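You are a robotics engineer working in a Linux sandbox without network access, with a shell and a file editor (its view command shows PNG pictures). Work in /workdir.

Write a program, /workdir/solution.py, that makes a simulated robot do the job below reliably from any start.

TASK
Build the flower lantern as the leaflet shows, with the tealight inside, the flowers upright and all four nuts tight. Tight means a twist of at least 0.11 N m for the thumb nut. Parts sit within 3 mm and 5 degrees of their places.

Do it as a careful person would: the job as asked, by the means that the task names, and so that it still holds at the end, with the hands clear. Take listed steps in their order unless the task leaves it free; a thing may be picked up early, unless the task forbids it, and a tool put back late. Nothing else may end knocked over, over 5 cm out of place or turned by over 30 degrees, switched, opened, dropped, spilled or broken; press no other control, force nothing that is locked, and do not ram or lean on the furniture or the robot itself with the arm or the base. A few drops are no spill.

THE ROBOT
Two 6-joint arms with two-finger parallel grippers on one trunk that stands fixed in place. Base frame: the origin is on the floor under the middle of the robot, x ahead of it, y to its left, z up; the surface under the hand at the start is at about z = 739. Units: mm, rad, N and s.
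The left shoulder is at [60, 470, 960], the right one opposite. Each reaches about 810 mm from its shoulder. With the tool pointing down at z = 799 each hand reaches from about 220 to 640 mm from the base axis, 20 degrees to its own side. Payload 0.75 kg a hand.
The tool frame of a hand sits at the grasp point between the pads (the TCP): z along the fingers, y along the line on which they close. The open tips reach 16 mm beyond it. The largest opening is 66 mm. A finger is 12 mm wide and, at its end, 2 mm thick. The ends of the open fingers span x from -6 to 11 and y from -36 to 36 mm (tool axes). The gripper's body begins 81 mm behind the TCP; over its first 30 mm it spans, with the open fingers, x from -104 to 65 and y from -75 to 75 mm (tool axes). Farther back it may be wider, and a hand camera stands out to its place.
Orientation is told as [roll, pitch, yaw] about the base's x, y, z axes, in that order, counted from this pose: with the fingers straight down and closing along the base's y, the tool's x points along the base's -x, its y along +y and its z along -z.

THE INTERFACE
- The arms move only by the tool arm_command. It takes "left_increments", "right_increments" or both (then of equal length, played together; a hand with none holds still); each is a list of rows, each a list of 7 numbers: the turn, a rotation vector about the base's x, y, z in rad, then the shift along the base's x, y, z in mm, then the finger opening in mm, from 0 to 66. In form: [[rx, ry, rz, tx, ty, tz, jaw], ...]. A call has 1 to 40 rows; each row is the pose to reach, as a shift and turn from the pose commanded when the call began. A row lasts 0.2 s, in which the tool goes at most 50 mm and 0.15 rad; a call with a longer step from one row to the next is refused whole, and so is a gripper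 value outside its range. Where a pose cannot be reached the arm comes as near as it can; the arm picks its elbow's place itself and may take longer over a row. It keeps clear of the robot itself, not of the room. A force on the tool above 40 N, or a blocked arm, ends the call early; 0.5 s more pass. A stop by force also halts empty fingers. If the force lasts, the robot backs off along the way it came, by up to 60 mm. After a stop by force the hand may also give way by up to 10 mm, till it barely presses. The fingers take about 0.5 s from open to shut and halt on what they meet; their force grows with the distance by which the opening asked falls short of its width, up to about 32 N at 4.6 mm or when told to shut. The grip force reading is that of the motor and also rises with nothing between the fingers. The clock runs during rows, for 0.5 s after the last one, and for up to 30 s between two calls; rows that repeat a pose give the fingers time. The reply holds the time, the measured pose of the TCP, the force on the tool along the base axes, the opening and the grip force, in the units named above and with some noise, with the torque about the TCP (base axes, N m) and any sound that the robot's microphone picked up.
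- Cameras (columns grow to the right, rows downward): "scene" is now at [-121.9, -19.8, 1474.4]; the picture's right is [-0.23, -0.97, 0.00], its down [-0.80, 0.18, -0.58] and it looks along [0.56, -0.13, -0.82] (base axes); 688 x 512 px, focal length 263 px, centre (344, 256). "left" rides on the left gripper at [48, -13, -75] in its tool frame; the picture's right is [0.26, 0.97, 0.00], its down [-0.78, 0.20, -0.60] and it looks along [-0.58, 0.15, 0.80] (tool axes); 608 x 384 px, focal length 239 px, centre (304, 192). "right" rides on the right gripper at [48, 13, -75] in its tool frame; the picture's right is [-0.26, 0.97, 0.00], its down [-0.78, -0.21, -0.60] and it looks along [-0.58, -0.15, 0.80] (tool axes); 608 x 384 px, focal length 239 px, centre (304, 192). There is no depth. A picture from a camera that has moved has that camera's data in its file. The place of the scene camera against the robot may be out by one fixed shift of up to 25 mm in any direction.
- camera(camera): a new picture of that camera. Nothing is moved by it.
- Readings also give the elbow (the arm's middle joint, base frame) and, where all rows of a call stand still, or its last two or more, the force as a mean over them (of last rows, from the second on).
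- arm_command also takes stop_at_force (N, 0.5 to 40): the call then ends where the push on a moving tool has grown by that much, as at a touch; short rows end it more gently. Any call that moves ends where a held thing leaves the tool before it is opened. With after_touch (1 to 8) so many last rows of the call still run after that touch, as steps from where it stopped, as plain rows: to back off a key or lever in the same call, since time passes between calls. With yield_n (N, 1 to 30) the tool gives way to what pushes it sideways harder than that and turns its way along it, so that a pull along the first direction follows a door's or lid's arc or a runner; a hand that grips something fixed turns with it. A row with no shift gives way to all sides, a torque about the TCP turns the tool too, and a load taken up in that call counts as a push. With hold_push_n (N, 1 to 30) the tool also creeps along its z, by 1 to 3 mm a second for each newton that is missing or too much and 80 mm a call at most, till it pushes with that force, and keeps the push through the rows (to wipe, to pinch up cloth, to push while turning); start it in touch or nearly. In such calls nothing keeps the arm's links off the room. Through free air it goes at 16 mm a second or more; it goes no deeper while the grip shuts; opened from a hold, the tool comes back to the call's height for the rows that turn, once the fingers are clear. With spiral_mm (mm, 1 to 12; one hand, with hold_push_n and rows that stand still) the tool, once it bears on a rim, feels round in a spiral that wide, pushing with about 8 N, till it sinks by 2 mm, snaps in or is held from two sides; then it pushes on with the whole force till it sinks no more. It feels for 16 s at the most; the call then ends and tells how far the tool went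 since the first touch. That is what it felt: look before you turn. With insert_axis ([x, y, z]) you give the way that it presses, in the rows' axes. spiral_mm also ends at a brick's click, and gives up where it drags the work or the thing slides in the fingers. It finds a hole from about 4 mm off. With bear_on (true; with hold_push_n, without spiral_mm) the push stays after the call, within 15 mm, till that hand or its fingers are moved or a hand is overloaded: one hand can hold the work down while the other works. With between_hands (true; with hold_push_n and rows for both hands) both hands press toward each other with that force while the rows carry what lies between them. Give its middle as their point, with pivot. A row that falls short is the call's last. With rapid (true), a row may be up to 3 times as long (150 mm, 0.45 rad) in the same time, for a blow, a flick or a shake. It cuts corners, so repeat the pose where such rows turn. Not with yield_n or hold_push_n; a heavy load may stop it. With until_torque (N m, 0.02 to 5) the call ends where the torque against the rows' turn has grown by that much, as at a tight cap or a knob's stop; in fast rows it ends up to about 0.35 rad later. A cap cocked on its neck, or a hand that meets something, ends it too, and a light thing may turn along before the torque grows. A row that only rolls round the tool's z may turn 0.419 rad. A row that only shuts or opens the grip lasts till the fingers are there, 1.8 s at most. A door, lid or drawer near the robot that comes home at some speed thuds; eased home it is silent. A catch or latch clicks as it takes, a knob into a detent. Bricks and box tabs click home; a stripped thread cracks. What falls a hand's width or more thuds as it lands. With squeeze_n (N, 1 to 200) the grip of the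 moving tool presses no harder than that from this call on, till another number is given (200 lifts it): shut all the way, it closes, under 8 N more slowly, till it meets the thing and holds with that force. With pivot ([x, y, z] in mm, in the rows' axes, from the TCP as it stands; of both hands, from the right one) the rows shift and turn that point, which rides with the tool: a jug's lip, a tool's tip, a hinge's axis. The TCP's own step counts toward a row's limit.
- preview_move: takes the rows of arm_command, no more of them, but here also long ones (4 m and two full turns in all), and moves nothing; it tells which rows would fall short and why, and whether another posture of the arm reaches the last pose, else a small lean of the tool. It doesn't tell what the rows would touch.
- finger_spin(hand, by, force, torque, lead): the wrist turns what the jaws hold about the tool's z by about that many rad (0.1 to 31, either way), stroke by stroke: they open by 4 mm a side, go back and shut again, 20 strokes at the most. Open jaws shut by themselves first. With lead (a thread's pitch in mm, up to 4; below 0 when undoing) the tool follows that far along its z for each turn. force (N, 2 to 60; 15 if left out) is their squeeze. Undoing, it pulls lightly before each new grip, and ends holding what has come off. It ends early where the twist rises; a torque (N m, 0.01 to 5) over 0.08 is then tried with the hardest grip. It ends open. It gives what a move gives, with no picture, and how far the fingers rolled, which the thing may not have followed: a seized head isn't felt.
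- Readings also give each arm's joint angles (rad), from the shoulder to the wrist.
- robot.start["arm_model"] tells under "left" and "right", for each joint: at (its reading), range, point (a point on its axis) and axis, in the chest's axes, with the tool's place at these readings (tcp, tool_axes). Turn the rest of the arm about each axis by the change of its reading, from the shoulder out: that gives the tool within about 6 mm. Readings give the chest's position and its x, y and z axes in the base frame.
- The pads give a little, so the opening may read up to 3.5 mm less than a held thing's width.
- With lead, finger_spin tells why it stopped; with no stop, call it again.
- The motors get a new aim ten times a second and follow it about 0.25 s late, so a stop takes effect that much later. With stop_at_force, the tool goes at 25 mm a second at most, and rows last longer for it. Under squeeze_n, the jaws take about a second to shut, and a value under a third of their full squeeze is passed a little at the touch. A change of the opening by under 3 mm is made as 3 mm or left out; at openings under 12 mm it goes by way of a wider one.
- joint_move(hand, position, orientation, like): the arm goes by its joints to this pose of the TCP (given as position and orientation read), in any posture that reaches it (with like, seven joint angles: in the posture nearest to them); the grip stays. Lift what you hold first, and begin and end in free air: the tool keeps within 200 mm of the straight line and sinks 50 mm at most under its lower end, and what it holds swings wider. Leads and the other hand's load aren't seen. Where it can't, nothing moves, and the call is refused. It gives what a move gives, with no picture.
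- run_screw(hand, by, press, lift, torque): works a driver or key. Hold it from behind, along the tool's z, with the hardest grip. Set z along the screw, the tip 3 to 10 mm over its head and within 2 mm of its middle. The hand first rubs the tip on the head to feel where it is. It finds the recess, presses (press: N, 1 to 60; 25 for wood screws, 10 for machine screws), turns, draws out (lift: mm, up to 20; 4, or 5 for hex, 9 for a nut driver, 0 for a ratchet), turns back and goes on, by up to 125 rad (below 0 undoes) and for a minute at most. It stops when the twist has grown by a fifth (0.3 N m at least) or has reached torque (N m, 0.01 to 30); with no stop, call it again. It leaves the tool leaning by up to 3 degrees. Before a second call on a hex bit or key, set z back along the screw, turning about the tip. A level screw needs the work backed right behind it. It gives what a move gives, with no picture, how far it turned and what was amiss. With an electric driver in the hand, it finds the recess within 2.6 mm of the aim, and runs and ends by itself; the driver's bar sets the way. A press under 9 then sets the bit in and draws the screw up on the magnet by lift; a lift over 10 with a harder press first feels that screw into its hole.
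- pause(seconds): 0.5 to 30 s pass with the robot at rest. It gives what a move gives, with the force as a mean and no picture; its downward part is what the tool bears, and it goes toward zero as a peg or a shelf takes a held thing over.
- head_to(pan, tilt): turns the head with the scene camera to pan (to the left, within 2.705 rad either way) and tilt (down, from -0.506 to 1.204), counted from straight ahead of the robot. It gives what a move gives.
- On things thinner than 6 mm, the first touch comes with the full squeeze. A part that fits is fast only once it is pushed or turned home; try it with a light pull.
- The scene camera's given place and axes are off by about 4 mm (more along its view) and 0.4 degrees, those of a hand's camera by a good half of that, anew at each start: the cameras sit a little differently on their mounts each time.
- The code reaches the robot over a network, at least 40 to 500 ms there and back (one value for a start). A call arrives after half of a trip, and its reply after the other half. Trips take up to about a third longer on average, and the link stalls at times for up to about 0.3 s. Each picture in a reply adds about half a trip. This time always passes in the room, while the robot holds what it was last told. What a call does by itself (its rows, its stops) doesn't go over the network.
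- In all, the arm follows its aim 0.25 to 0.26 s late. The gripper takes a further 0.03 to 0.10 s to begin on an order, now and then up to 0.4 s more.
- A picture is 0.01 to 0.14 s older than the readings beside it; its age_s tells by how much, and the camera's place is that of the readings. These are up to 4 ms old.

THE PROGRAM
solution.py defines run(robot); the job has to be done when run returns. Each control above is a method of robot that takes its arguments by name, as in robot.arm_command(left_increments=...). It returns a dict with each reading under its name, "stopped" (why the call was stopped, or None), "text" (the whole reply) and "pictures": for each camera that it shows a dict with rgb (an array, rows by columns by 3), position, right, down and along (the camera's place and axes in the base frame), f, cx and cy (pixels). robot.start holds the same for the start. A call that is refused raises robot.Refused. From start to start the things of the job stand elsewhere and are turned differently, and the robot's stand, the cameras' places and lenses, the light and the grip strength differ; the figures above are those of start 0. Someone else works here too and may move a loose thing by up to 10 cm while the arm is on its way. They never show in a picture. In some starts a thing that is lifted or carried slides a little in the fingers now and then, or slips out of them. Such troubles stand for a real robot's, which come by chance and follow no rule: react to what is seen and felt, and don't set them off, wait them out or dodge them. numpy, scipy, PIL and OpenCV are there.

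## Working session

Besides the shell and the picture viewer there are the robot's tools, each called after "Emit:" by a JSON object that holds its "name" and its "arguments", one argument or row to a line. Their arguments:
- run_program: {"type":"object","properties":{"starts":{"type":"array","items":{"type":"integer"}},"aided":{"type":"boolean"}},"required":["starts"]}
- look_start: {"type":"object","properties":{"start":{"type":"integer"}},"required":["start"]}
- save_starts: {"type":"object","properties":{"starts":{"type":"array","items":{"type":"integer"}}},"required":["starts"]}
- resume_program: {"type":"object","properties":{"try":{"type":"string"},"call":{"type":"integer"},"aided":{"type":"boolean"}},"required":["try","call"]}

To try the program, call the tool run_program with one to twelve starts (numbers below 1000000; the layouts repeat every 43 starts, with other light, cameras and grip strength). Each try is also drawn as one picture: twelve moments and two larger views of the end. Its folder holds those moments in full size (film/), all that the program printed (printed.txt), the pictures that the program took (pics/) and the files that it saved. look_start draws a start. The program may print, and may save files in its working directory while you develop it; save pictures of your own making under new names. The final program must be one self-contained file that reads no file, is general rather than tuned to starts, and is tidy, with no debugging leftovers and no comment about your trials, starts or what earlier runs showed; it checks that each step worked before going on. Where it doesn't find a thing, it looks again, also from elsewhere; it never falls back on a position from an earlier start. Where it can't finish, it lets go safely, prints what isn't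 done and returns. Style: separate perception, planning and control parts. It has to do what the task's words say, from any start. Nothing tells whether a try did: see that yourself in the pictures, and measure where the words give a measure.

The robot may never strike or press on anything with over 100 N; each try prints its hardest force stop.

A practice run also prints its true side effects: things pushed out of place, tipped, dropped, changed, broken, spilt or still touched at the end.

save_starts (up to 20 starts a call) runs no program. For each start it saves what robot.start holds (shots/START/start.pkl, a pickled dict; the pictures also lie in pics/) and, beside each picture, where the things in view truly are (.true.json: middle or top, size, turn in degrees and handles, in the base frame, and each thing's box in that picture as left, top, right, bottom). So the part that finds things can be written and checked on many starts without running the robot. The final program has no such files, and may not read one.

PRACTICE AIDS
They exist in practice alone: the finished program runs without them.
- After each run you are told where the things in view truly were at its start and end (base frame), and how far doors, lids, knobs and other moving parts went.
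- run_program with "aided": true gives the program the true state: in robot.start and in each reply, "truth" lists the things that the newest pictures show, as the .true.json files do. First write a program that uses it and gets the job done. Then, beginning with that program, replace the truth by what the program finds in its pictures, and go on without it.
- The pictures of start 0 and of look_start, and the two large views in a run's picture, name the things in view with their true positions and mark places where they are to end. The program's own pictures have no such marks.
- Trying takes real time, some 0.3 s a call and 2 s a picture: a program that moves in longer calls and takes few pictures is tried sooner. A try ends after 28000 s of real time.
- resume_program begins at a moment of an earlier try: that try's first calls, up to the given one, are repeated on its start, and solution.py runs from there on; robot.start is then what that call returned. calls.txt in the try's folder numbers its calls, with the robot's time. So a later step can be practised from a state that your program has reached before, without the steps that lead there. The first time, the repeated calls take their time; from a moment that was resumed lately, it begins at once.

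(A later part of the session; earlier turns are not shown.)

View /tmp/a.png

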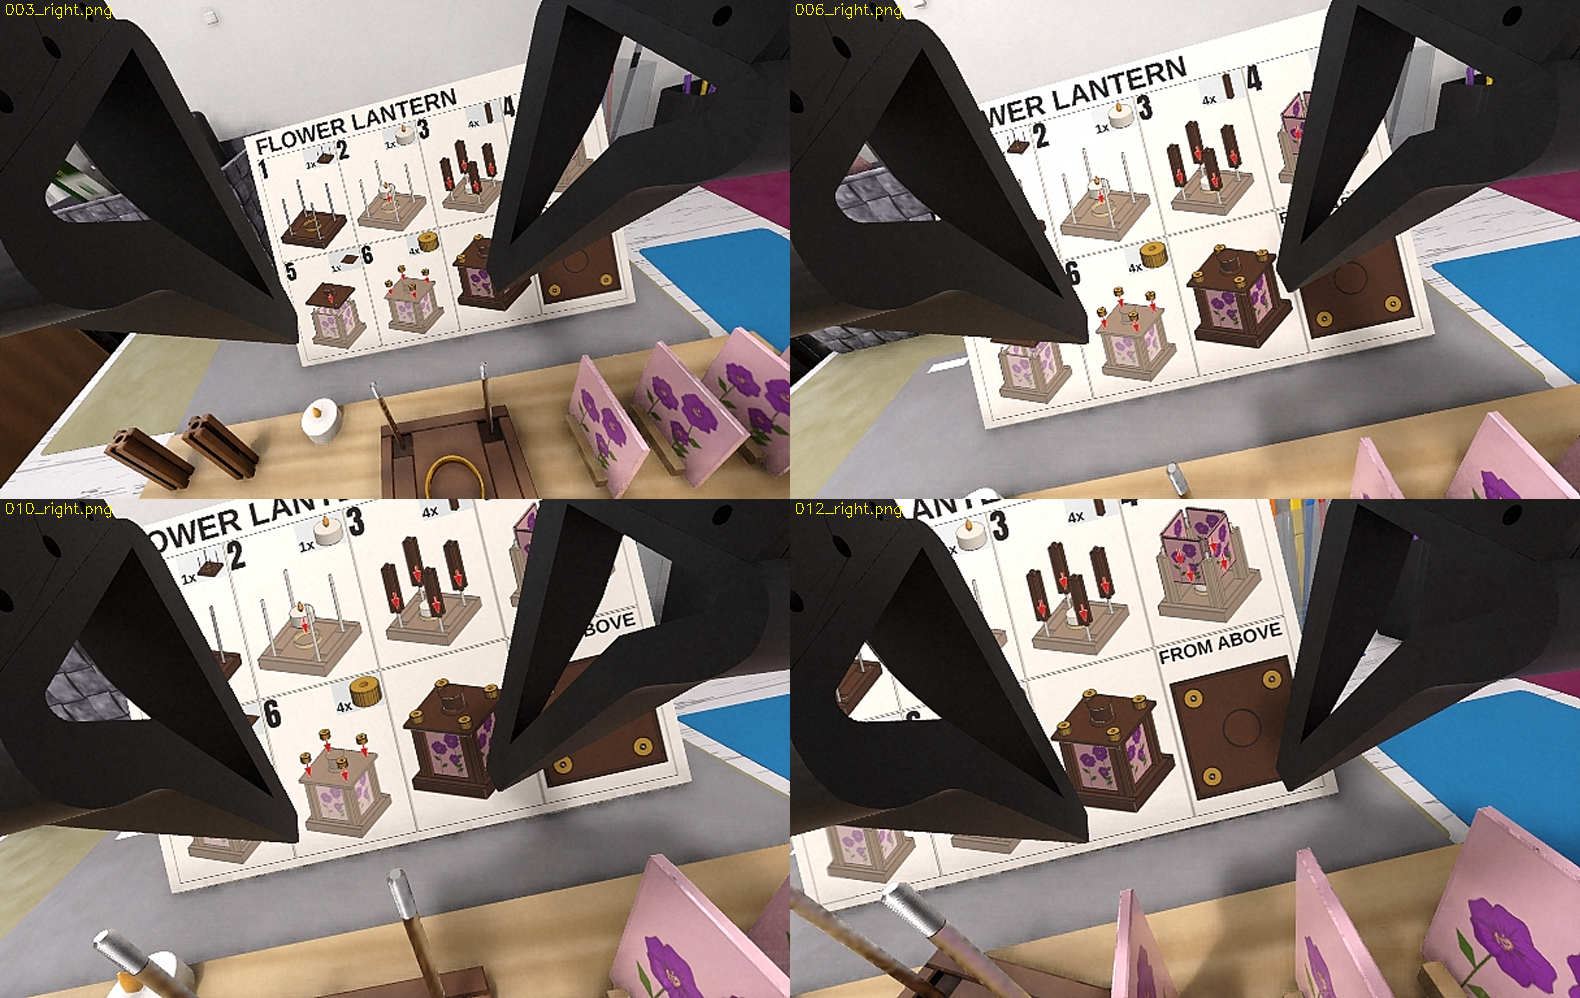

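View /tmp/b.png

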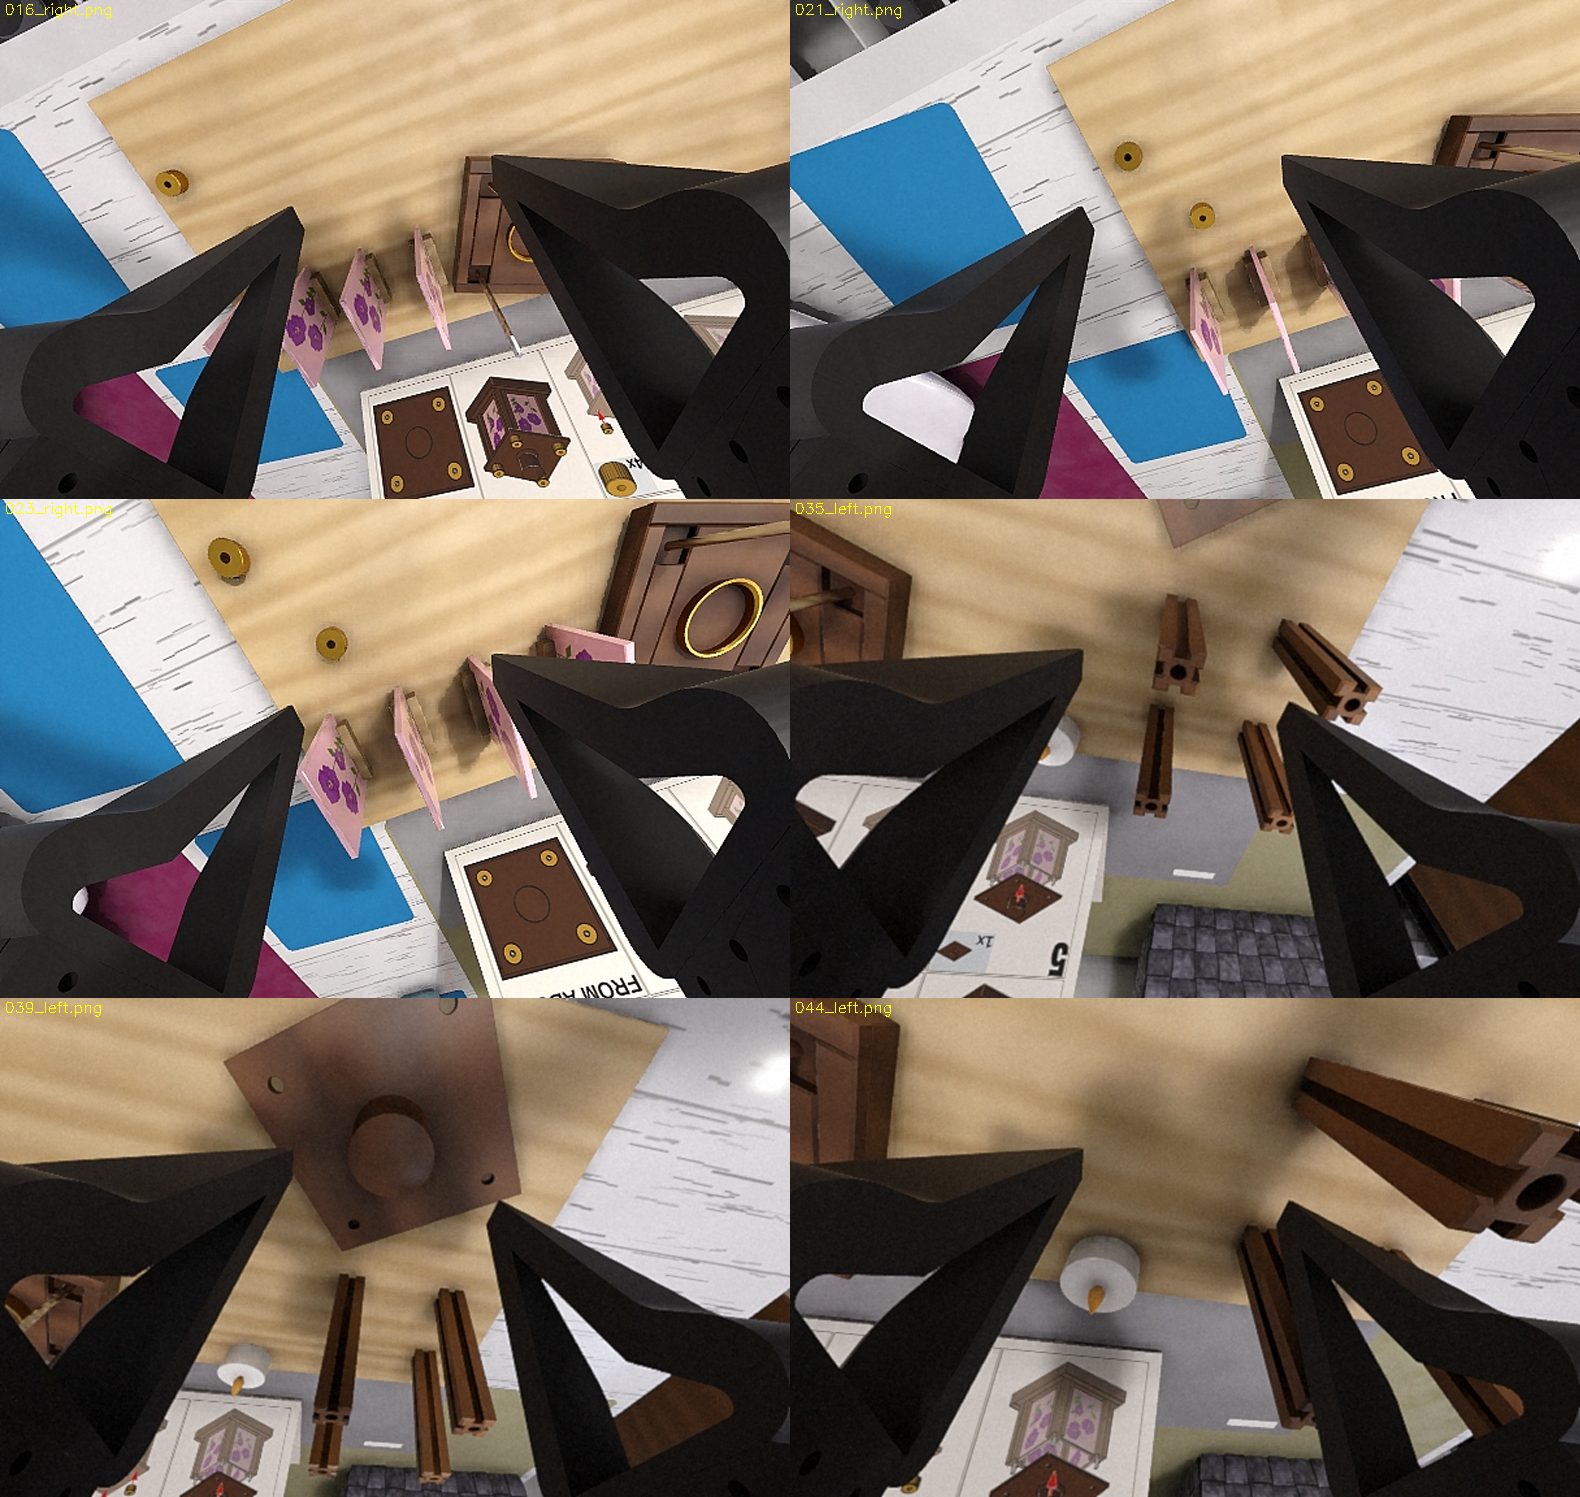

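```bash
mkdir -p /workdir/dev; cd /workdir; df -h . | tail -1; cat > dev/kin0.py <<'E'
import numpy as np, pickle, time
from scipy.spatial.transform import Rotation as Rot
D0=np.diag([-1.,1,-1]); M=np.array([[0,0,1.],[0,1,0],[-1,0,0]])
def Rx(a): c,s=np.cos(a),np.sin(a); return np.array([[1,0,0],[0,c,-s],[0,s,c]])
def Ry(a): c,s=np.cos(a),np.sin(a); return np.array([[c,0,s],[0,1,0],[-s,0,c]])
def Rz(a): c,s=np.cos(a),np.sin(a); return np.array([[c,-s,0],[s,c,0],[0,0,1]])
def rpy2R(o): return Rz(o[2])@Ry(o[1])@Rx(o[0])@D0
SG={'left':1,'right':-1}
UP=np.array([59.55,0,300.]); FORE=300.; HAND=199.7
def q_of(side,j): s=SG[side]; return np.array([-s*j[0],j[1],j[3],-s*j[4],j[5],-s*j[6]])
def fk(side,q):
    S=np.array([60,470*SG[side],960.])
    R=Rz(q[0])@Ry(q[1]); p=S+R@UP
    R=R@Ry(q[2]-np.pi/2); p=p+R[:,0]*FORE
    R=R@Rx(q[3])@Ry(q[4])@Rx(q[5]); p=p+R[:,0]*HAND
    return p,R@M
def ik(side,p,R):
    S=np.array([60,470*SG[side],960.]); w=p-R[:,2]*HAND-S
    q0=np.arctan2(w[1],w[0]); r=np.hypot(w[0],w[1]); d=np.hypot(r,w[2]); L=np.linalg.norm(UP); a0=np.arctan2(UP[0],UP[2])
    c=(L*L+d*d-FORE**2)/(2*L*d)
    if abs(c)>1: return None
    up=np.arctan2(r,w[2])-np.arccos(c)
    e=np.array([L*np.sin(up),L*np.cos(up)]); fo=np.arctan2(r-e[0],w[2]-e[1])
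    q1=up-a0; q2=fo-q1
    W=(Rz(q0)@Ry(q1+q2-np.pi/2)).T@R@M.T
    q4=np.arccos(np.clip(W[0,0],-1,1)); q3=np.arctan2(W[1,0],-W[2,0]); q5=np.arctan2(W[0,1],W[0,2])
    return np.array([q0,q1,q2,q3,q4,q5])
def jac(side,q):
    p,R=fk(side,q); J=np.zeros((6,6))
    for i in range(6):
        d=q.copy(); d[i]+=1e-6; p2,R2=fk(side,d); J[:3,i]=(p2-p)/1e-6; J[3:,i]=Rot.from_matrix(R2@R.T).as_rotvec()/1e-6
    return J
class Simple:
    def __init__(s,robot):
        s.r=robot; s.log=[]; st=robot.start
        s.cmd={k:(np.array(st[k+'_position']),rpy2R(st[k+'_orientation'])) for k in SG}; s.jaw={k:66. for k in SG}; s.last=st
        s.log.append(('start',dict(s.cmd),st,None))
    def go(s,tag=None,hold=0,step=30,n=None,jaw=None,kw={},**tg):
        N=1; D={}
        for k,(p,R) in tg.items():
            p=np.array(p,float); assert ik(k,p,R) is not None,(k,p)
            dv=Rot.from_matrix(R@s.cmd[k][1].T).as_rotvec(); dp=p-s.cmd[k][0]; D[k]=np.r_[dv,dp]
            N=int(max(N,np.ceil(np.linalg.norm(dp)/step),np.ceil(np.linalg.norm(dv)/0.12)))
            s.cmd[k]=(p,R)
            if jaw is not None: s.jaw[k]=jaw
        if n: N=n
        a={k+'_increments':[[float(v) for v in d*min(1,i/N)]+[float(s.jaw[k])] for i in range(1,N+1+hold)] for k,d in D.items()}
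        r=s.r.arm_command(**a,**kw); s.last=r; s.log.append(('go',dict(s.cmd),dict(r),tag))
        if r['stopped']: print('STOP',r['stopped'])
        return r
    def pic(s,c,tag=None):
        r=s.r.camera(camera=c); s.log.append(('pic',dict(s.cmd),dict(r),(c,tag,dict(s.last)))); return r
    def save(s): pickle.dump(s.log,open('log.pkl','wb'))
E
cat > solution.py <<'E'
import sys; sys.path.insert(0,'/workdir/dev')
from kin0 import *
def run(robot):
    S=Simple(robot); rng=np.random.default_rng(0)
    for pose in [([400,200,950],[0,0,0]),([480,150,930],[0,-0.5,0])]:
        p,o=pose; pr=[p[0],-p[1],p[2]]
        S.go(left=(p,rpy2R(o)),right=(pr,rpy2R(o)),hold=2)
        q0={k:ik(k,*S.cmd[k]) for k in SG}
        for i in range(3): S.go(left=S.cmd['left'],right=S.cmd['right'],hold=5,tag=('creep',))
        seq=list(np.arange(0,0.0601,0.006))+list(np.arange(0.054,-0.0601,-0.006))+list(np.arange(-0.054,0.001,0.006))
        for js in [(0,1,3),(2,4,5)]:
            for a in seq:
                tg={}
                for k in SG:
                    q=q0[k].copy(); q[list(js)]+=a*np.array([{1:0.5,2:0.6}.get(j,1) for j in js]); tg[k]=fk(k,q)
                S.go(tag=('sweep',js,a),hold=2,**tg)
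    for i in range(40):
        tg={}
        for k in SG:
            while True:
                p=np.array([rng.uniform(300,560),SG[k]*rng.uniform(170,350),rng.uniform(920,1000)]); R=rpy2R([rng.uniform(-.2,.2),rng.uniform(-.5,.1),rng.uniform(-.6,.6)])
                q=ik(k,p,R)
                if q is not None and q[2]>0.7 and q[4]>0.5: break
            tg[k]=(p,R)
        S.go(tag=('rand',),hold=2,**tg)
    S.save()
E
```

```text
/dev/vda        252G  1.6G   80G   2% /
```

Emit:
{"name": "run_program", "arguments": {
  "starts": [3,16]
}}

```text
start 3: the program ran to its end; ended at 337 s after 212 calls; force stops 0; side effects: none; picture: runs/006_start3/film.png
truly, at the start (base frame, mm): lantern base middle [307.0, -18.0, 809.0], turned -99.0 degrees; battery tealight middle [523.0, 37.0, 769.0], turned 12.0 degrees; lantern roof middle [302.0, 166.0, 771.0], turned -19.0 degrees; grooved post middle [475.0, 255.0, 796.0], turned -90.0 degrees; flower pane middle [445.0, -140.0, 793.0], turned 0.0 degrees; grooved post middle [475.0, 183.0, 796.0], turned -90.0 degrees; flower pane middle [445.0, -196.0, 793.0], turned 0.0 degrees; grooved post middle [400.0, 255.0, 796.0], turned -90.0 degrees; flower pane middle [445.0, -252.0, 793.0], turned 0.0 degrees; grooved post middle [400.0, 183.0, 796.0], turned -90.0 degrees; flower pane middle [445.0, -308.0, 793.0], turned 0.0 degrees; thumb nut middle [337.0, -199.0, 756.0], turned -39.0 degrees; thumb nut middle [433.0, -44.0, 756.0], turned 175.0 degrees; thumb nut middle [536.0, -246.0, 752.0], turned -30.0 degrees; lantern making board middle [375.0, -20.0, 752.0], turned -90.0 degrees; grey silicone mat middle [478.0, -3.0, 741.0], turned 180.0 degrees
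truly, at the end (base frame, mm): lantern base middle [307.0, -18.0, 809.0], turned -99.0 degrees; battery tealight middle [523.0, 37.0, 769.0], turned 12.0 degrees; lantern roof middle [302.0, 166.0, 771.0], turned -19.0 degrees; grooved post middle [475.0, 255.0, 796.0], turned -90.0 degrees; flower pane middle [445.0, -140.0, 793.0], turned 0.0 degrees; grooved post middle [475.0, 183.0, 796.0], turned -90.0 degrees; flower pane middle [445.0, -196.0, 793.0], turned 0.0 degrees; grooved post middle [400.0, 255.0, 796.0], turned -90.0 degrees; flower pane middle [445.0, -252.0, 793.0], turned 0.0 degrees; grooved post middle [400.0, 183.0, 796.0], turned -90.0 degrees; flower pane middle [445.0, -308.0, 793.0], turned 0.0 degrees; thumb nut middle [337.0, -199.0, 756.0], turned -39.0 degrees; thumb nut middle [433.0, -44.0, 756.0], turned 175.0 degrees; thumb nut middle [504.0, -323.0, 757.0], turned 21.0 degrees; thumb nut middle [536.0, -246.0, 752.0], turned -30.0 degrees; large blue mat middle [305.0, -510.0, 740.0], turned 174.0 degrees

start 16: the program ran to its end; ended at 304 s after 212 calls; force stops 0; side effects: none; picture: runs/006_start16/film.png
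truly, at the start (base frame, mm): lantern base middle [357.0, -24.0, 809.0], turned -75.0 degrees; battery tealight middle [322.0, 282.0, 768.0], turned 83.0 degrees; lantern roof middle [350.0, 180.0, 771.0], turned -90.0 degrees; grooved post middle [525.0, 305.0, 796.0], turned -90.0 degrees; flower pane middle [495.0, -90.0, 793.0], turned 0.0 degrees; grooved post middle [525.0, 233.0, 796.0], turned -90.0 degrees; flower pane middle [495.0, -146.0, 793.0], turned 0.0 degrees; grooved post middle [450.0, 305.0, 796.0], turned -90.0 degrees; flower pane middle [495.0, -202.0, 793.0], turned 0.0 degrees; grooved post middle [450.0, 233.0, 796.0], turned -90.0 degrees; flower pane middle [495.0, -258.0, 793.0], turned 0.0 degrees; thumb nut middle [331.0, 80.0, 756.0], turned 38.0 degrees; thumb nut middle [280.0, 76.0, 756.0], turned 56.0 degrees; thumb nut middle [303.0, -284.0, 756.0], turned 61.0 degrees; thumb nut middle [344.0, -204.0, 756.0], turned 38.0 degrees; lantern making board middle [425.0, 30.0, 752.0], turned -90.0 degrees
truly, at the end (base frame, mm): lantern base middle [357.0, -24.0, 809.0], turned -75.0 degrees; battery tealight middle [322.0, 282.0, 768.0], turned 83.0 degrees; lantern roof middle [350.0, 180.0, 771.0], turned -90.0 degrees; grooved post middle [525.0, 305.0, 796.0], turned -90.0 degrees; flower pane middle [495.0, -90.0, 793.0], turned 0.0 degrees; grooved post middle [525.0, 233.0, 796.0], turned -90.0 degrees; flower pane middle [495.0, -146.0, 793.0], turned 0.0 degrees; grooved post middle [450.0, 305.0, 796.0], turned -90.0 degrees; flower pane middle [495.0, -202.0, 793.0], turned 0.0 degrees; grooved post middle [450.0, 233.0, 796.0], turned -90.0 degrees; flower pane middle [495.0, -258.0, 793.0], turned 0.0 degrees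; thumb nut middle [331.0, 80.0, 756.0], turned 38.0 degrees; thumb nut middle [280.0, 76.0, 756.0], turned 56.0 degrees; thumb nut middle [303.0, -284.0, 756.0], turned 61.0 degrees; thumb nut middle [344.0, -204.0, 756.0], turned 38.0 degrees; large blue mat middle [355.0, -460.0, 740.0], turned 174.0 degrees
```

```bash
cd /workdir; python3 -c "import matplotlib" ; cat > /tmp/an.py <<'E'
import sys; sys.path.insert(0,'/workdir/dev')
from kin0 import *
np.set_printoptions(precision=1,suppress=True,linewidth=200)
L=pickle.load(open(sys.argv[1]+'/log.pkl','rb'))
k=sys.argv[2]
for kind,cmd,r,tag in L[:int(sys.argv[3])]:
    qc=ik(k,*cmd[k]); q=ik(k,np.array(r[k+'_position']),rpy2R(r[k+'_orientation'])); qj=q_of(k,r[k+'_joint angles'])
    J=jac(k,q); J[:3]/=1000
    tau=J.T@np.r_[r.get(k+'_mean force',r[k+'_ft_force']),r[k+'_torque']]
    print(str(tag and (tag[-1] if tag[0]!='sweep' else round(tag[-1]*1000))).ljust(8),'cmd-q',(qc-q)*1000,' qj-q',(qj-q)*1000,'tau',tau*10)
E
python3 /tmp/an.py runs/006_start3 left 88
```

```text
None     cmd-q [0. 0. 0. 0. 0. 0.]  qj-q [ 0.7 -0.9  2.3 -0.5 -0.4  0.7] tau [-1.8 -0.4 -0.8 -0.6 -0.2  0.2]
None     cmd-q [ 2.5 15.9 -7.2  3.5  3.   4.6]  qj-q [-0.3 -0.8  1.1  0.5 -0.1  1.7] tau [-2.1 -7.6 -7.7 -0.5 -0.8  0. ]
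creep    cmd-q [ 2.3 15.8 -9.9  2.7  5.1  4.6]  qj-q [-0.5  1.1  0.4 -0.3  0.   1.7] tau [-0.3 -7.8 -6.2 -0.3  0.4 -0.1]
creep    cmd-q [  1.5  15.  -10.4   4.    4.9   4.4]  qj-q [ 0.7  0.3 -0.2  1.  -0.2  1.6] tau [-0.5 -6.9 -4.8 -0.1  0.8 -0. ]
creep    cmd-q [  1.6  15.3 -12.5   4.    6.8   4.5]  qj-q [ 0.8  0.6 -1.3  1.   1.6  1.7] tau [-0.2 -5.7 -3.3  0.4  1.4 -0. ]
0        cmd-q [  1.6  15.6 -13.6   4.    7.6   4.5]  qj-q [ 0.7  0.9 -2.4  1.   2.5  1.6] tau [ 0.  -5.  -2.2  0.1  1.3  0.2]
6        cmd-q [  0.9  14.8 -11.4   8.1   5.1  -2.7]  qj-q [-1.   0.1 -0.2  0.1 -0.   0.4] tau [-0.3 -0.6  7.6 -0.6  4.9 -0.5]
12       cmd-q [ -0.9  17.9 -12.2   7.5   5.9  -4.7]  qj-q [ 0.2  0.1 -1.  -1.5  0.7  1.4] tau [-0.1 -6.4 -1.9 -0.5  1.2 -0.2]
18       cmd-q [  1.8  14.3 -12.6   3.7   5.3  -0.3]  qj-q [ 0.9  0.6 -1.3 -0.3  2.2  2.8] tau [ 0.1  0.5 11.5 -0.5  6.9 -0.1]
24       cmd-q [ -1.6  16.6 -11.8   9.7   5.3  -3.7]  qj-q [-0.4 -0.1 -0.5 -0.3  2.2  2.5] tau [-1.6 -4.3 -2.1 -0.8  1.2  0. ]
30       cmd-q [  0.2  14.1 -12.7   7.2   2.7  -2.5]  qj-q [-0.7  1.4 -1.5  0.2  0.6  0.6] tau [-0.4 -1.8  8.7 -0.5  6.  -0.1]
36       cmd-q [ -0.8  15.  -12.4   5.6   4.1  -4.3]  qj-q [ 0.3  1.3 -1.2 -0.4  2.   1.8] tau [ 0.1 -0.8  6.8 -0.6  6.5 -0.2]
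42       cmd-q [ -0.6  15.1 -11.9   9.2   4.6  -3.4]  qj-q [ 0.5  0.4 -0.7 -1.8  1.5  2.7] tau [-0.7 -1.9  7.3 -0.6  5.5 -0.1]
48       cmd-q [ -3.1  17.6 -14.2   7.8   8.3  -4.6]  qj-q [ 0.   0.9 -0.9 -0.2  1.2  1.5] tau [ 0.5 -6.8 -4.7 -0.6 -1.  -0.4]
54       cmd-q [ -3.7  20.1 -14.2   9.2   8.2  -9.9]  qj-q [ 0.4  0.4 -1.  -0.8  1.1  1.3] tau [-0.6 -5.  -1.7 -0.8  0.9 -0.3]
60       cmd-q [ -0.8  17.5 -13.8   6.9   7.1  -5.5]  qj-q [-0.7  0.8 -0.6 -1.1 -0.   0.7] tau [-1.2 -1.1  6.6 -0.9  4.5  0.1]
54       cmd-q [ -6.5  14.  -13.6   3.1   6.4  -3.8]  qj-q [-0.3  0.3 -0.4  0.1 -0.7  0.4] tau [ 0.8 -2.8  0.3  0.9  1.3  0.2]
48       cmd-q [ -8.   11.2 -14.3   6.    7.3  -6.9]  qj-q [ 1.2  0.5 -1.1 -0.   2.2  1.2] tau [ 1.8 -2.7 -1.3  1.3  0.8 -0.2]
42       cmd-q [ -4.1   7.2 -12.8   0.5   4.5  -3.3]  qj-q [ 0.1 -0.5  0.4  0.5 -0.6 -0.1] tau [-0.5  2.5  7.5 -0.   3.2  0.2]
36       cmd-q [ -4.4   4.3 -12.9   2.    4.9  -4.8]  qj-q [ 0.7 -0.4  0.4 -1.  -0.2  1.3] tau [0.8 0.1 1.6 0.7 1.2 0.1]
30       cmd-q [ -5.8   2.2 -13.4   1.3   4.6  -3.8]  qj-q [ 0.3  0.5 -0.1 -0.7 -0.5 -0.6] tau [1.  5.2 8.1 0.9 2.7 0.3]
24       cmd-q [ -6.7  -0.9 -12.1   0.2   0.7  -3.2]  qj-q [-0.5  0.4 -0.9 -0.8  0.6  1. ] tau [-0.5  7.2 12.7  0.4  4.5  0.4]
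18       cmd-q [ -7.   -3.9 -11.7   2.5   1.5  -4.8]  qj-q [ 0.1  0.4 -0.4  0.5 -0.7  1.3] tau [ 0.8  0.7 -4.   0.8 -2.2 -0.1]
12       cmd-q [ -6.5  -5.6 -13.6   1.2   4.4  -4.6]  qj-q [ 1.6  1.7 -2.4 -0.8  2.2  1.5] tau [ 1.4  2.9 -1.3  1.1 -1.8 -0. ]
6        cmd-q [ -5.9  -7.8 -13.3   1.9   3.2  -5.9]  qj-q [-0.8  2.5 -2.1 -1.1  1.1  0.3] tau [ 0.9  6.9  3.9  0.4 -1.  -0.2]
0        cmd-q [ -5.1 -11.7 -10.3   2.6   1.   -2.9]  qj-q [-0.9 -0.4 -0.   0.6 -1.1  0.2] tau [-0.1  6.1  1.6 -0.2 -2.7 -0.2]
-6       cmd-q [ -2.5 -14.1 -10.7  -3.2   2.3  -1.4]  qj-q [ 0.6  0.2 -0.5 -0.2  0.2  1.7] tau [  2.    1.4 -10.4   1.3  -7.7  -0.1]
-12      cmd-q [ -2.8 -14.8 -13.9  -0.9   9.4   3. ]  qj-q [-0.7  2.5 -2.6 -0.9  2.3  2.2] tau [  0.8   1.  -15.7   0.6 -10.6   0.3]
-18      cmd-q [ -5.6 -18.9 -11.7   4.5   5.6  -2.8]  qj-q [ 1.5 -0.6 -0.4 -1.5  0.5  1.4] tau [ 3.   8.2 -2.8  1.4 -6.9 -0.2]
-24      cmd-q [ -2.4 -18.  -11.7   5.6   4.7   1.6]  qj-q [-0.3  0.3 -0.5 -0.4  1.6  2.7] tau [ 0.3  7.9 -2.1  0.2 -4.4 -0. ]
-30      cmd-q [ -2.3 -19.6 -12.6  -0.4   4.    0.8]  qj-q [ 0.9  1.7 -1.3 -1.4  1.9  1.9] tau [ 0.9  8.3 -1.3  0.5 -6.1 -0.1]
-36      cmd-q [ -3.7 -20.4 -10.7   2.8   3.3  -1. ]  qj-q [ 0.4 -0.1 -0.5  0.8  1.2  0.1] tau [ 0.9  8.6 -0.   0.5 -4.8 -0.1]
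-42      cmd-q [ -2.2 -19.1 -11.1   1.7   3.2   0.4]  qj-q [ 0.9  1.2 -0.8 -0.3  1.1  1.5] tau [ 2.   6.6 -5.2  0.9 -6.8 -0. ]
-48      cmd-q [ -3.  -17.9 -10.6   0.7   3.8   2.4]  qj-q [ 0.1 -0.6 -0.4 -0.3  0.7  1.6] tau [  1.5   2.  -12.5   0.6  -9.5   0.2]
-54      cmd-q [ -3.1 -18.1 -11.1  -0.5   5.2   0.1]  qj-q [-1.   1.2 -0.9 -0.5  2.1  1.3] tau [ 0.7  2.9 -8.6  0.3 -6.7 -0.3]
-60      cmd-q [ -2.1 -17.4 -12.   -0.9   6.8  -1.2]  qj-q [-1.   0.9 -1.7  0.1  1.6 -0.1] tau [  1.    2.8 -11.1   0.5  -8.1   0. ]
-54      cmd-q [  2.9 -14.2 -11.2   3.9   7.3  -2. ]  qj-q [ 0.  -0.9 -0.  -1.1  0.2  1.2] tau [ -0.6   0.8 -13.1  -0.7  -8.6   0.2]
-48      cmd-q [  2.1 -10.2 -12.2   4.    7.8  -2.3]  qj-q [ 0.3  0.1 -1.   0.   0.7  1.8] tau [ -0.4   1.4 -11.4  -0.5  -8.5   0.4]
-42      cmd-q [ -0.5  -7.4 -11.5  10.    7.3  -2.9]  qj-q [ 0.6 -0.1 -0.3  0.   0.2  1.2] tau [-1.2  0.8 -6.3 -0.7 -5.9  0.2]
-36      cmd-q [ -0.3  -3.4 -12.1   9.2   5.5  -2. ]  qj-q [-0.2  0.9 -0.9  0.2  0.4  2.2] tau [-0.3  6.1  7.1  0.4  1.3  0.6]
-30      cmd-q [ -0.5  -0.5 -12.2   9.4   6.2  -2.8]  qj-q [-1.4  0.8 -0.9 -0.6  1.1  1.4] tau [-1.4  2.9  2.  -0.7 -0.4  0.1]
-24      cmd-q [ -0.3   2.3 -11.4   9.6   6.2  -4.1]  qj-q [-0.1  0.6 -0.1  0.6  1.1  0.1] tau [-0.5 -0.6 -4.6 -0.7 -1.9 -0.1]
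-18      cmd-q [  1.7   4.7 -10.6   2.3   6.1   0.3]  qj-q [-0.2  0.   0.6 -0.7  1.   1.4] tau [-1.1  0.2  2.4 -0.3  1.3  0. ]
-12      cmd-q [ 0.1  7.3 -9.7  6.   5.  -1.6]  qj-q [ 1.3 -0.4  1.6 -1.  -0.1  1.5] tau [ 1.   0.7  1.6 -0.1  1.4 -0.1]
-6       cmd-q [ 0.2  9.9 -9.4  5.4  5.2  0.2]  qj-q [ 0.4 -0.8  1.9 -0.6  0.   1.4] tau [ 1.7 -1.9 -0.3  0.5  0.2 -0.1]
0        cmd-q [ -2.6  13.8 -11.7   8.5   6.9  -4.9]  qj-q [ 0.5  0.1 -0.5 -0.5 -0.2  1.3] tau [-0.4 -6.  -4.9 -1.1 -1.9 -0.3]
0        cmd-q [ -2.6  14.1 -12.8   8.5   7.7  -4.9]  qj-q [ 0.5  0.4 -1.6 -0.5  2.6  1.2] tau [-0.6 -1.8  3.  -0.5  2.4  0.1]
6        cmd-q [ -3.1  13.9 -13.    5.7  13.   -2.6]  qj-q [ 0.1  0.2 -1.4  0.7  1.9  1.5] tau [ 0.1 -7.5 -9.1 -0.4 -3.4  0. ]
12       cmd-q [ -2.4  12.8 -12.3   4.4  13.2  -1.6]  qj-q [ 0.8 -0.9  0.7 -0.6  1.   1.6] tau [ 0.6 -5.6 -7.   0.7 -3.   0. ]
18       cmd-q [-2.3 12.3 -9.8  4.9 13.5 -1.6]  qj-q [ 0.8 -1.4  1.7 -0.1 -0.6  2.5] tau [ 0.4 -6.3 -9.   0.3 -4.4 -0.2]
24       cmd-q [ -3.1  12.4 -13.1   4.6   9.9  -2.5]  qj-q [ 0.1 -1.3 -0.3 -0.4  1.8  0.7] tau [ 1.  -3.5 -6.   0.5 -3.7 -0.1]
30       cmd-q [-2.9 12.2 -9.8  6.3  8.9 -2.8]  qj-q [ 0.2  0.5 -0.5  1.3 -0.2  1.3] tau [ 0.1 -3.4 -4.   0.1 -2.5 -0.2]
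36       cmd-q [ -2.8  12.  -11.7   5.8   9.3  -1.8]  qj-q [ 0.4  0.3 -1.1  0.8 -0.8  1.4] tau [ 1.4 -7.1 -7.4  0.9 -2.8 -0.1]
42       cmd-q [-2.6 10.8 -8.1  4.8  7.2 -0.6]  qj-q [ 0.6 -0.9  0.9 -0.2  0.1  1.6] tau [ 0.6 -4.9 -7.9  0.4 -4.6 -0. ]
48       cmd-q [ -2.9  12.3 -11.3   6.   11.   -3.4]  qj-q [ 0.2  0.6 -0.8  1.   0.9 -0.3] tau [-0.2 -6.1 -9.7 -0.3 -4.9 -0.1]
54       cmd-q [ -3.1  12.1 -10.2   5.5  11.1  -3.7]  qj-q [0.  0.4 0.6 0.5 1.  2.4] tau [-1.2 -3.9 -8.7 -0.3 -5.1  0.3]
60       cmd-q [ -3.9  11.4 -10.6   6.5  11.6   0.9]  qj-q [-0.8 -0.3 -0.4  1.5  0.5  1. ] tau [ -0.7  -6.7 -10.1  -0.2  -4.6  -0.1]
54       cmd-q [ -2.9  11.4 -15.    4.4   6.   -3.6]  qj-q [ 0.2 -0.3 -1.1 -0.6  0.9  2.5] tau [-0.9 -3.4 -4.7 -0.6 -0.2 -0.1]
48       cmd-q [ -3.1  11.9 -18.5   5.2   7.2  -6.7]  qj-q [ 0.1  0.2 -1.   0.2  1.1  2.4] tau [-0.8  2.8  9.2 -0.4  6.4  0.1]
42       cmd-q [ -3.4  11.3 -17.6   4.8   6.8  -9.7]  qj-q [ 0.7 -0.4  0.4 -0.2  1.7  1.5] tau [-1.4  1.6  6.4 -0.2  4.9  0.1]
36       cmd-q [ -4.   10.9 -20.3   5.4   6.7 -12.2]  qj-q [ 0.2 -0.8 -0.7  0.4  1.6  1.9] tau [ 0.2  2.9 10.2  0.1  7.1 -0.2]
30       cmd-q [ -3.2  10.7 -22.8   4.    4.4  -4.9]  qj-q [ 1.  -1.   0.5 -1.   0.3  1.2] tau [-0.5  2.2 12.4  0.1  8.9 -0. ]
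24       cmd-q [ -4.   11.3 -17.4   4.9  -1.8  -6.8]  qj-q [ 0.1 -0.4  0.4 -0.1  0.  -0.7] tau [-0.7  3.6 15.8  0.1 10.4  0.3]
18       cmd-q [ -4.5  11.2 -15.9   6.3   5.6  -7.4]  qj-q [-0.4 -0.5 -1.5  1.3  1.4 -0.2] tau [ 1.3  4.3 11.1  0.1  7.2 -0.1]
12       cmd-q [ -4.   11.3 -19.9   5.6   9.2  -5.6]  qj-q [ 0.1  1.6 -1.8  0.6  2.1  0.5] tau [ 0.1 -1.9  1.5  0.6  3.1  0.4]
6        cmd-q [ -4.1   9.8 -20.9   6.1   5.   -5.8]  qj-q [ 0.   0.1  0.8  1.1  0.8 -0.7] tau [ 1.4  3.5 10.3  0.8  6.9  0.2]
0        cmd-q [ -4.7  10.1 -20.    7.1   1.3  -4.7]  qj-q [-0.6  0.4  0.2  2.1  1.2 -0.5] tau [ 0.4  4.6 16.  -0.  10.  -0.1]
-6       cmd-q [ -2.1  10.7 -22.3   2.7   6.8   2.2]  qj-q [ 1.1  0.9 -0.5 -0.3  0.6  2.3] tau [-0.2  4.  10.  -0.7  6.4 -0.3]
-12      cmd-q [ -2.9  10.3 -19.2   4.3   2.1  -6.1]  qj-q [ 0.3  0.6 -0.8  1.3  1.9  0.1] tau [ 0.3  4.4 16.9  0.2 10.6 -0.4]
-18      cmd-q [ -2.8  10.6 -19.3   4.    3.6  -5.1]  qj-q [ 0.3  0.9 -0.3  1.   2.5  0.1] tau [ 0.6  4.5 12.9  0.5  8.2  0. ]
-24      cmd-q [ -1.2  10.8 -22.5   2.8   2.9  -0.2]  qj-q [-0.   1.1 -1.9 -0.2  2.8  2. ] tau [ 1.1  5.  14.5  0.6  9.5 -0.1]
-30      cmd-q [ -1.6   9.5 -14.2   3.7  -1.   -0. ]  qj-q [-0.4 -0.2  0.   0.7  0.9 -0.9] tau [ 2.6  5.2 16.3  1.2 10.4 -0.4]
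-36      cmd-q [ -1.   10.3 -16.9   2.9  -0.2  -5.4]  qj-q [ 0.2  0.6 -1.1 -0.1  2.7 -0.3] tau [-0.1  5.8 17.   0.  11.   0.1]
-42      cmd-q [ -0.7   9.2 -17.6   2.4   4.1   0.7]  qj-q [ 0.5 -0.5 -0.1 -0.6  1.   1.8] tau [ 0.7  2.5 10.2 -0.2  7.3  0.1]
-48      cmd-q [ -1.2   9.8 -21.2   3.5   2.4  -5.4]  qj-q [-0.1  0.1 -2.2  0.5  1.3  1.8] tau [ 1.6  5.4 16.3  0.3 10.6 -0.6]
-54      cmd-q [ -1.9   9.2 -17.7   4.8   7.5  -3.1]  qj-q [-0.8 -0.5 -0.1  1.8  0.4 -1. ] tau [ 1.3  3.8 13.9  0.7  9.8  0. ]
-60      cmd-q [ -0.9   8.5 -19.6   3.1   6.2  -2.8]  qj-q [ 0.3  0.8 -0.4  0.1  0.1  0.3] tau [ 1.5  0.3  5.6  0.3  4.9 -0. ]
-54      cmd-q [ -0.4   8.9 -16.5   4.4  11.6  -3.7]  qj-q [ 0.8  1.2 -0.9 -2.6  0.5  2.5] tau [-0.4  0.1  3.1  0.2  0.8 -0. ]
-48      cmd-q [ -1.1   8.9 -13.5   3.5  11.9   0.1]  qj-q [ 0.   1.2 -1.5  0.5  1.8  0.3] tau [ 1.5 -2.5 -1.4  0.1 -1.2 -0.2]
-42      cmd-q [ -0.6   9.6 -13.2   1.2  17.1   4.4]  qj-q [ 0.6  1.9 -2.7 -0.8  2.9  1.6] tau [  1.3  -6.2 -11.7   0.   -6.3  -0.3]
-36      cmd-q [-1.3  9.1 -9.9  1.8 11.9  1.1]  qj-q [-0.1  1.4 -1.1 -0.2  0.8  1.2] tau [  0.3  -6.8 -10.7   0.3  -5.9  -0.1]
-30      cmd-q [-0.6  8.6 -9.2  0.6 10.8  0.4]  qj-q [ 0.6  0.9 -1.  -1.4  2.7  1.6] tau [-1.  -5.1 -8.7 -0.6 -4.9 -0.1]
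-24      cmd-q [-0.9  8.3 -8.3  1.4  8.3  0.2]  qj-q [ 0.2  0.6  0.3 -0.6  1.2  2.3] tau [-0.2 -4.5 -4.9 -0.2 -2.4 -0.4]
-18      cmd-q [-0.8  8.7 -7.7  1.5  7.7  1.4]  qj-q [ 0.3  1.  -0.7 -0.5  1.6  2.6] tau [ 0.5 -1.3 -2.5  0.7 -2.1 -0.2]
-12      cmd-q [-0.6  8.8 -7.1  1.2  4.6  0.9]  qj-q [ 0.5  1.  -2.6 -0.8  0.4  2.1] tau [ 0.6 -5.  -5.3  0.5 -2.4 -0.3]
-6       cmd-q [-0.7  8.  -7.1  3.2  4.8  1.3]  qj-q [ 0.4  0.3 -0.3  0.2  0.6  1.5] tau [ 0.6 -4.4 -6.3  0.5 -3.  -0.4]
0        cmd-q [ -1.5   7.2 -13.2   5.7  10.3  -3. ]  qj-q [ 1.7 -0.5  0.1 -1.3  0.2  1.1] tau [ -0.8  -6.  -11.3   0.5  -5.8   0.3]
None     cmd-q [ -3.2  18.3 -30.4   1.8  10.8  -1.7]  qj-q [ 0.6 -1.1  1.2 -1.  -0.2  1.3] tau [ 2.4  3.6 17.1 -2.5 11.4 -0.4]Traceback (most recent call last):
  File "<string>", line 1, in <module>
    import matplotlib
ModuleNotFoundError: No module named 'matplotlib'
```

```bash
cd /workdir; cat > /tmp/an.py <<'E'
import sys; sys.path.insert(0,'/workdir/dev')
from kin0 import *
np.set_printoptions(precision=1,suppress=True,linewidth=200)
L=pickle.load(open(sys.argv[1]+'/log.pkl','rb'))
k=sys.argv[2]; qp=None
for kind,cmd,r,tag in L[int(sys.argv[3]):int(sys.argv[4])]:
    qc=ik(k,*cmd[k]); q=ik(k,np.array(r[k+'_position']),rpy2R(r[k+'_orientation'])); qj=q_of(k,r[k+'_joint angles'])
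    if qp is not None: print('%.1f'%r['t'],' '.join('%6.1f%s'%(1000*d,'+' if m>0 else '-') for d,m in zip(qc-q,q-qp)),' dp',cmd[k][0]-r[k+'_position'], 'dR',1000*Rot.from_matrix(cmd[k][1]@rpy2R(r[k+'_orientation']).T).as_rotvec())
    qp=q
E
python3 /tmp/an.py runs/006_start3 left 185 213;echo;  python3 /tmp/an.py runs/006_start16 right 190 213
```

```text
272.5    1.2+   17.2+  -33.7-    3.9-   17.5+   -0.9+  dp [ 4.3 -0.9  1.5] dR [ 3.6 -0.8  0.7]
274.5   -9.7+  -20.4-   -8.9+   27.1+    5.0-  -21.0+  dp [ 2.1 -1.6 14.3] dR [  4.3 -35.6   3.5]
276.7   -9.0-   11.4+  -23.1-   15.0-    8.8+   -6.0+  dp [ 2.3 -3.4  1.2] dR [ 10.9 -10.2  -4.6]
279.2   -1.1-  -22.0-   -3.7+   -1.5+   11.2-   -3.4-  dp [-1.6  1.2 11.1] dR [-13.5 -10.9   7.4]
282.0   -6.0+  -17.2-   -0.5+    9.1-    3.3-   -9.2+  dp [-1.4 -0.4  7.5] dR [ -0.5 -15.8   0.9]
284.5  -11.1-    3.7+   -4.6-   19.2+   -1.0+   -4.6+  dp [ 0.3 -2.3 -0.2] dR [ 16.3 -10.9  -5.1]
287.5   -1.8-  -22.1-   -6.0+    1.8+    4.6-   -3.6-  dp [ 0.1 -0.7 12.5] dR [-12.2 -20.9   2.1]
290.0   -8.4+  -10.8-    6.2+    7.5-   -0.5+  -12.9+  dp [-2.2 -0.4  1.6] dR [ 4.4 -7.4  2.4]
292.8   -6.4+    8.1+  -15.4-   16.8-    0.0+   -6.3+  dp [ 2.9 -0.9  0.1] dR [ 14.2 -11.6  -0.3]
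295.5  -13.6-  -23.5-    8.5+   21.8-  -17.7-  -18.8+  dp [-0.6 -1.4  6.6] dR [  1.8 -33.7   0.4]
298.5   -4.9-   12.4+  -19.4-    3.5+   12.9+   -9.7-  dp [ 0.5 -2.5 -0.3] dR [4.5 0.6 8. ]
300.6   -5.8-  -16.7-  -10.0+    6.4-    5.7-   -5.1+  dp [ 0.6 -2.5 11. ] dR [ -8.1 -19.7  -3.1]
303.0    0.4+   18.1+  -29.8-    5.5+   20.1+   -4.0-  dp [ 3.5 -0.1 -0.2] dR [8.6 4.  6.7]
305.5   -2.6+  -27.4-  -10.5+   11.2-   -1.8+   -3.7+  dp [ 3.  -0.3 16.3] dR [ -5.7 -40.2  -0.7]
308.5   -9.3-  -21.0-   -4.5+   16.4+   -0.8-  -17.6-  dp [ 1.2 -3.  12.1] dR [ -6.5 -30.6   1.9]
310.6   -0.1+  -18.6-   -8.9+    2.8+    6.6-   -3.5-  dp [ 2.1 -0.5 11.9] dR [-10.1 -20.9   4.7]
313.0   -8.2+   -7.4-   -3.9+    7.8-    4.9+   -9.3+  dp [-0.7 -1.4  3.7] dR [ 3.6 -7.4 -1.3]
315.7   -9.3-    8.5+   -9.8-   23.4-  -15.4-  -19.4+  dp [ 4.4 -2.1 -0.5] dR [ 11.4 -16.2   4.4]
318.1  -14.6-   -1.3-    2.5+   23.1+   -1.0+  -30.9-  dp [-0.5 -1.8  0.8] dR [  3.4 -13.1   4. ]
320.4   -3.2+   19.3+  -28.1-    8.3-   10.3+  -12.6+  dp [ 4.6 -1.4 -1. ] dR [ 8.1 -0.9  7.9]
323.2   -2.6-   17.3+  -27.4+    1.7+   12.9-   -2.8-  dp [ 2.8 -3.4 -0.1] dR [ 2.2 -0.7  4.1]
326.3   -3.6+  -10.2-   -0.8+    0.9-    5.8+   -2.5+  dp [-1.7 -0.2  3.9] dR [-2.  -4.9 -1.3]
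328.3    1.3+   13.1+  -15.0-    3.4-   -2.0-    4.5+  dp [ 4.5 -1.5 -0.9] dR [ 1.3 -5.6 -3.8]
330.4   -5.0+    9.0+   -4.9-   18.9+  -12.0-   -8.1+  dp [ 3.9 -0.7 -1.9] dR [ 11.4 -14.6  -1.7]
332.6   -9.6+  -15.8-    2.5+   22.4-  -14.3-  -21.5+  dp [ 1.6 -1.1  6.3] dR [  3.8 -30.1   2.7]
334.7  -10.4-   16.0+  -24.8-   19.5+   11.0+   -8.3-  dp [ 1.9 -2.9 -0.6] dR [17.9 -8.6 -1.8]
336.9  -10.2+  -18.9-    1.3+   15.7-   -9.7-  -14.6+  dp [ 1.  -1.6  6.9] dR [  5.5 -27.2  -0.5]

255.2   -2.7+   21.6+  -12.4-    8.1+   -4.8+    0.5+  dp [ 2.4  4.1 -4.6] dR [ 1.4  9.1 -4.2]
258.0   10.8-   -4.6-   10.9+  -23.8+  -28.6-   25.2-  dp [ 1.7  0.1 -1.4] dR [ -6.3 -25.5  -7.4]
260.4    8.8-   21.3+  -18.8-  -22.5-   -5.4-   27.7+  dp [ 5.9  2.5 -2.6] dR [-10.3  -6.9  -7.7]
263.0    6.4+   21.8+  -19.5-   -9.5-    5.6+   12.1+  dp [ 3.5  2.5 -4. ] dR [-11.8   2.9  -4.9]
265.6    9.5-    9.5+   11.2+  -20.2+  -22.4-   15.9-  dp [ 0.7  0.6 -8. ] dR [-19.4  -5.9  -3. ]
268.4   11.5+  -27.4-   -7.2-  -27.0-  -12.4-   22.9+  dp [ 2.6  2.3 17.2] dR [ -1.  -49.5  -7. ]
270.4   15.2+  -15.9-    9.7+  -18.2+  -23.5-   17.3-  dp [0.2 2.8 3.2] dR [ -5.2 -30.8   1.3]
272.6    8.5+   -8.8-  -12.9+  -16.4-    1.8-   27.5+  dp [2.7 2.3 8.8] dR [  6.1 -28.3 -13.2]
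275.0   -0.3-    1.7-    3.5+   -1.2+   -4.7+    2.7+  dp [ 0.1 -0.3 -1.5] dR [-1.4 -0.1 -2.7]
277.8   10.5+   12.9+  -16.8-  -25.3-   -1.7-   25.4-  dp [3.4 4.2 0.3] dR [ -7.  -17.9  -6.8]
279.8    2.3-  -14.0-   -4.7+  -17.1-    8.9+   21.3+  dp [ 1.  -1.8  8.6] dR [ -2.3 -20.5 -15.3]
282.0    3.6+   -5.9-    6.0+   -1.0+  -10.6-   16.2+  dp [-0.8  1.2  0.7] dR [12.6 -6.  -9.1]
284.6    1.0-   18.2+  -17.9-   -8.2-    4.9+    6.9-  dp [ 3.6  1.6 -2.7] dR [-8.2 -2.8 -6.2]
286.8   -0.2-   24.7+   -8.5+   -0.7+    4.3-    3.8+  dp [ 0.8  0.2 -8.5] dR [-11.7  16.9  -3.8]
289.0    3.4-  -16.1+  -16.5-   -7.3+   -0.6-    0.7-  dp [ 3.7  1.3 12.8] dR [  2.6 -33.8   3.7]
291.6   10.2+   -4.5-    1.8+  -26.2-  -12.3-   26.5-  dp [0.7 1.4 1.8] dR [  0.3 -19.6  -3.7]
294.6    6.9-   13.2+  -15.1-  -16.9+    0.8+   11.6+  dp [ 3.2  1.1 -2.1] dR [-14.4  -3.7  -3. ]
296.4   13.1+  -17.1-    1.5+  -32.7-   -7.4-   30.2-  dp [1.2 1.2 7.5] dR [-12.6 -29.6  -3. ]
298.4   13.1+   -8.4-   -3.9+  -19.5-   -9.0+   20.9+  dp [2.2 2.2 4. ] dR [ -5.6 -30.7  -1.5]
300.4    7.0-   20.4+  -13.0-  -17.1-  -11.7-   14.6-  dp [ 5.8  2.3 -4.4] dR [-11.6 -10.5  -2.8]
302.4   -0.5+   -1.3-    4.0+   -1.5-   -4.8-   10.1+  dp [ 0.  -0.3 -0.6] dR [ 4.3 -3.2 -7.7]
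304.4   -2.8-    0.2-   10.4+   -2.2+   -9.4+   10.3-  dp [-0.2 -1.5 -3. ] dR [ 1.1 -0.9 -9. ]
```

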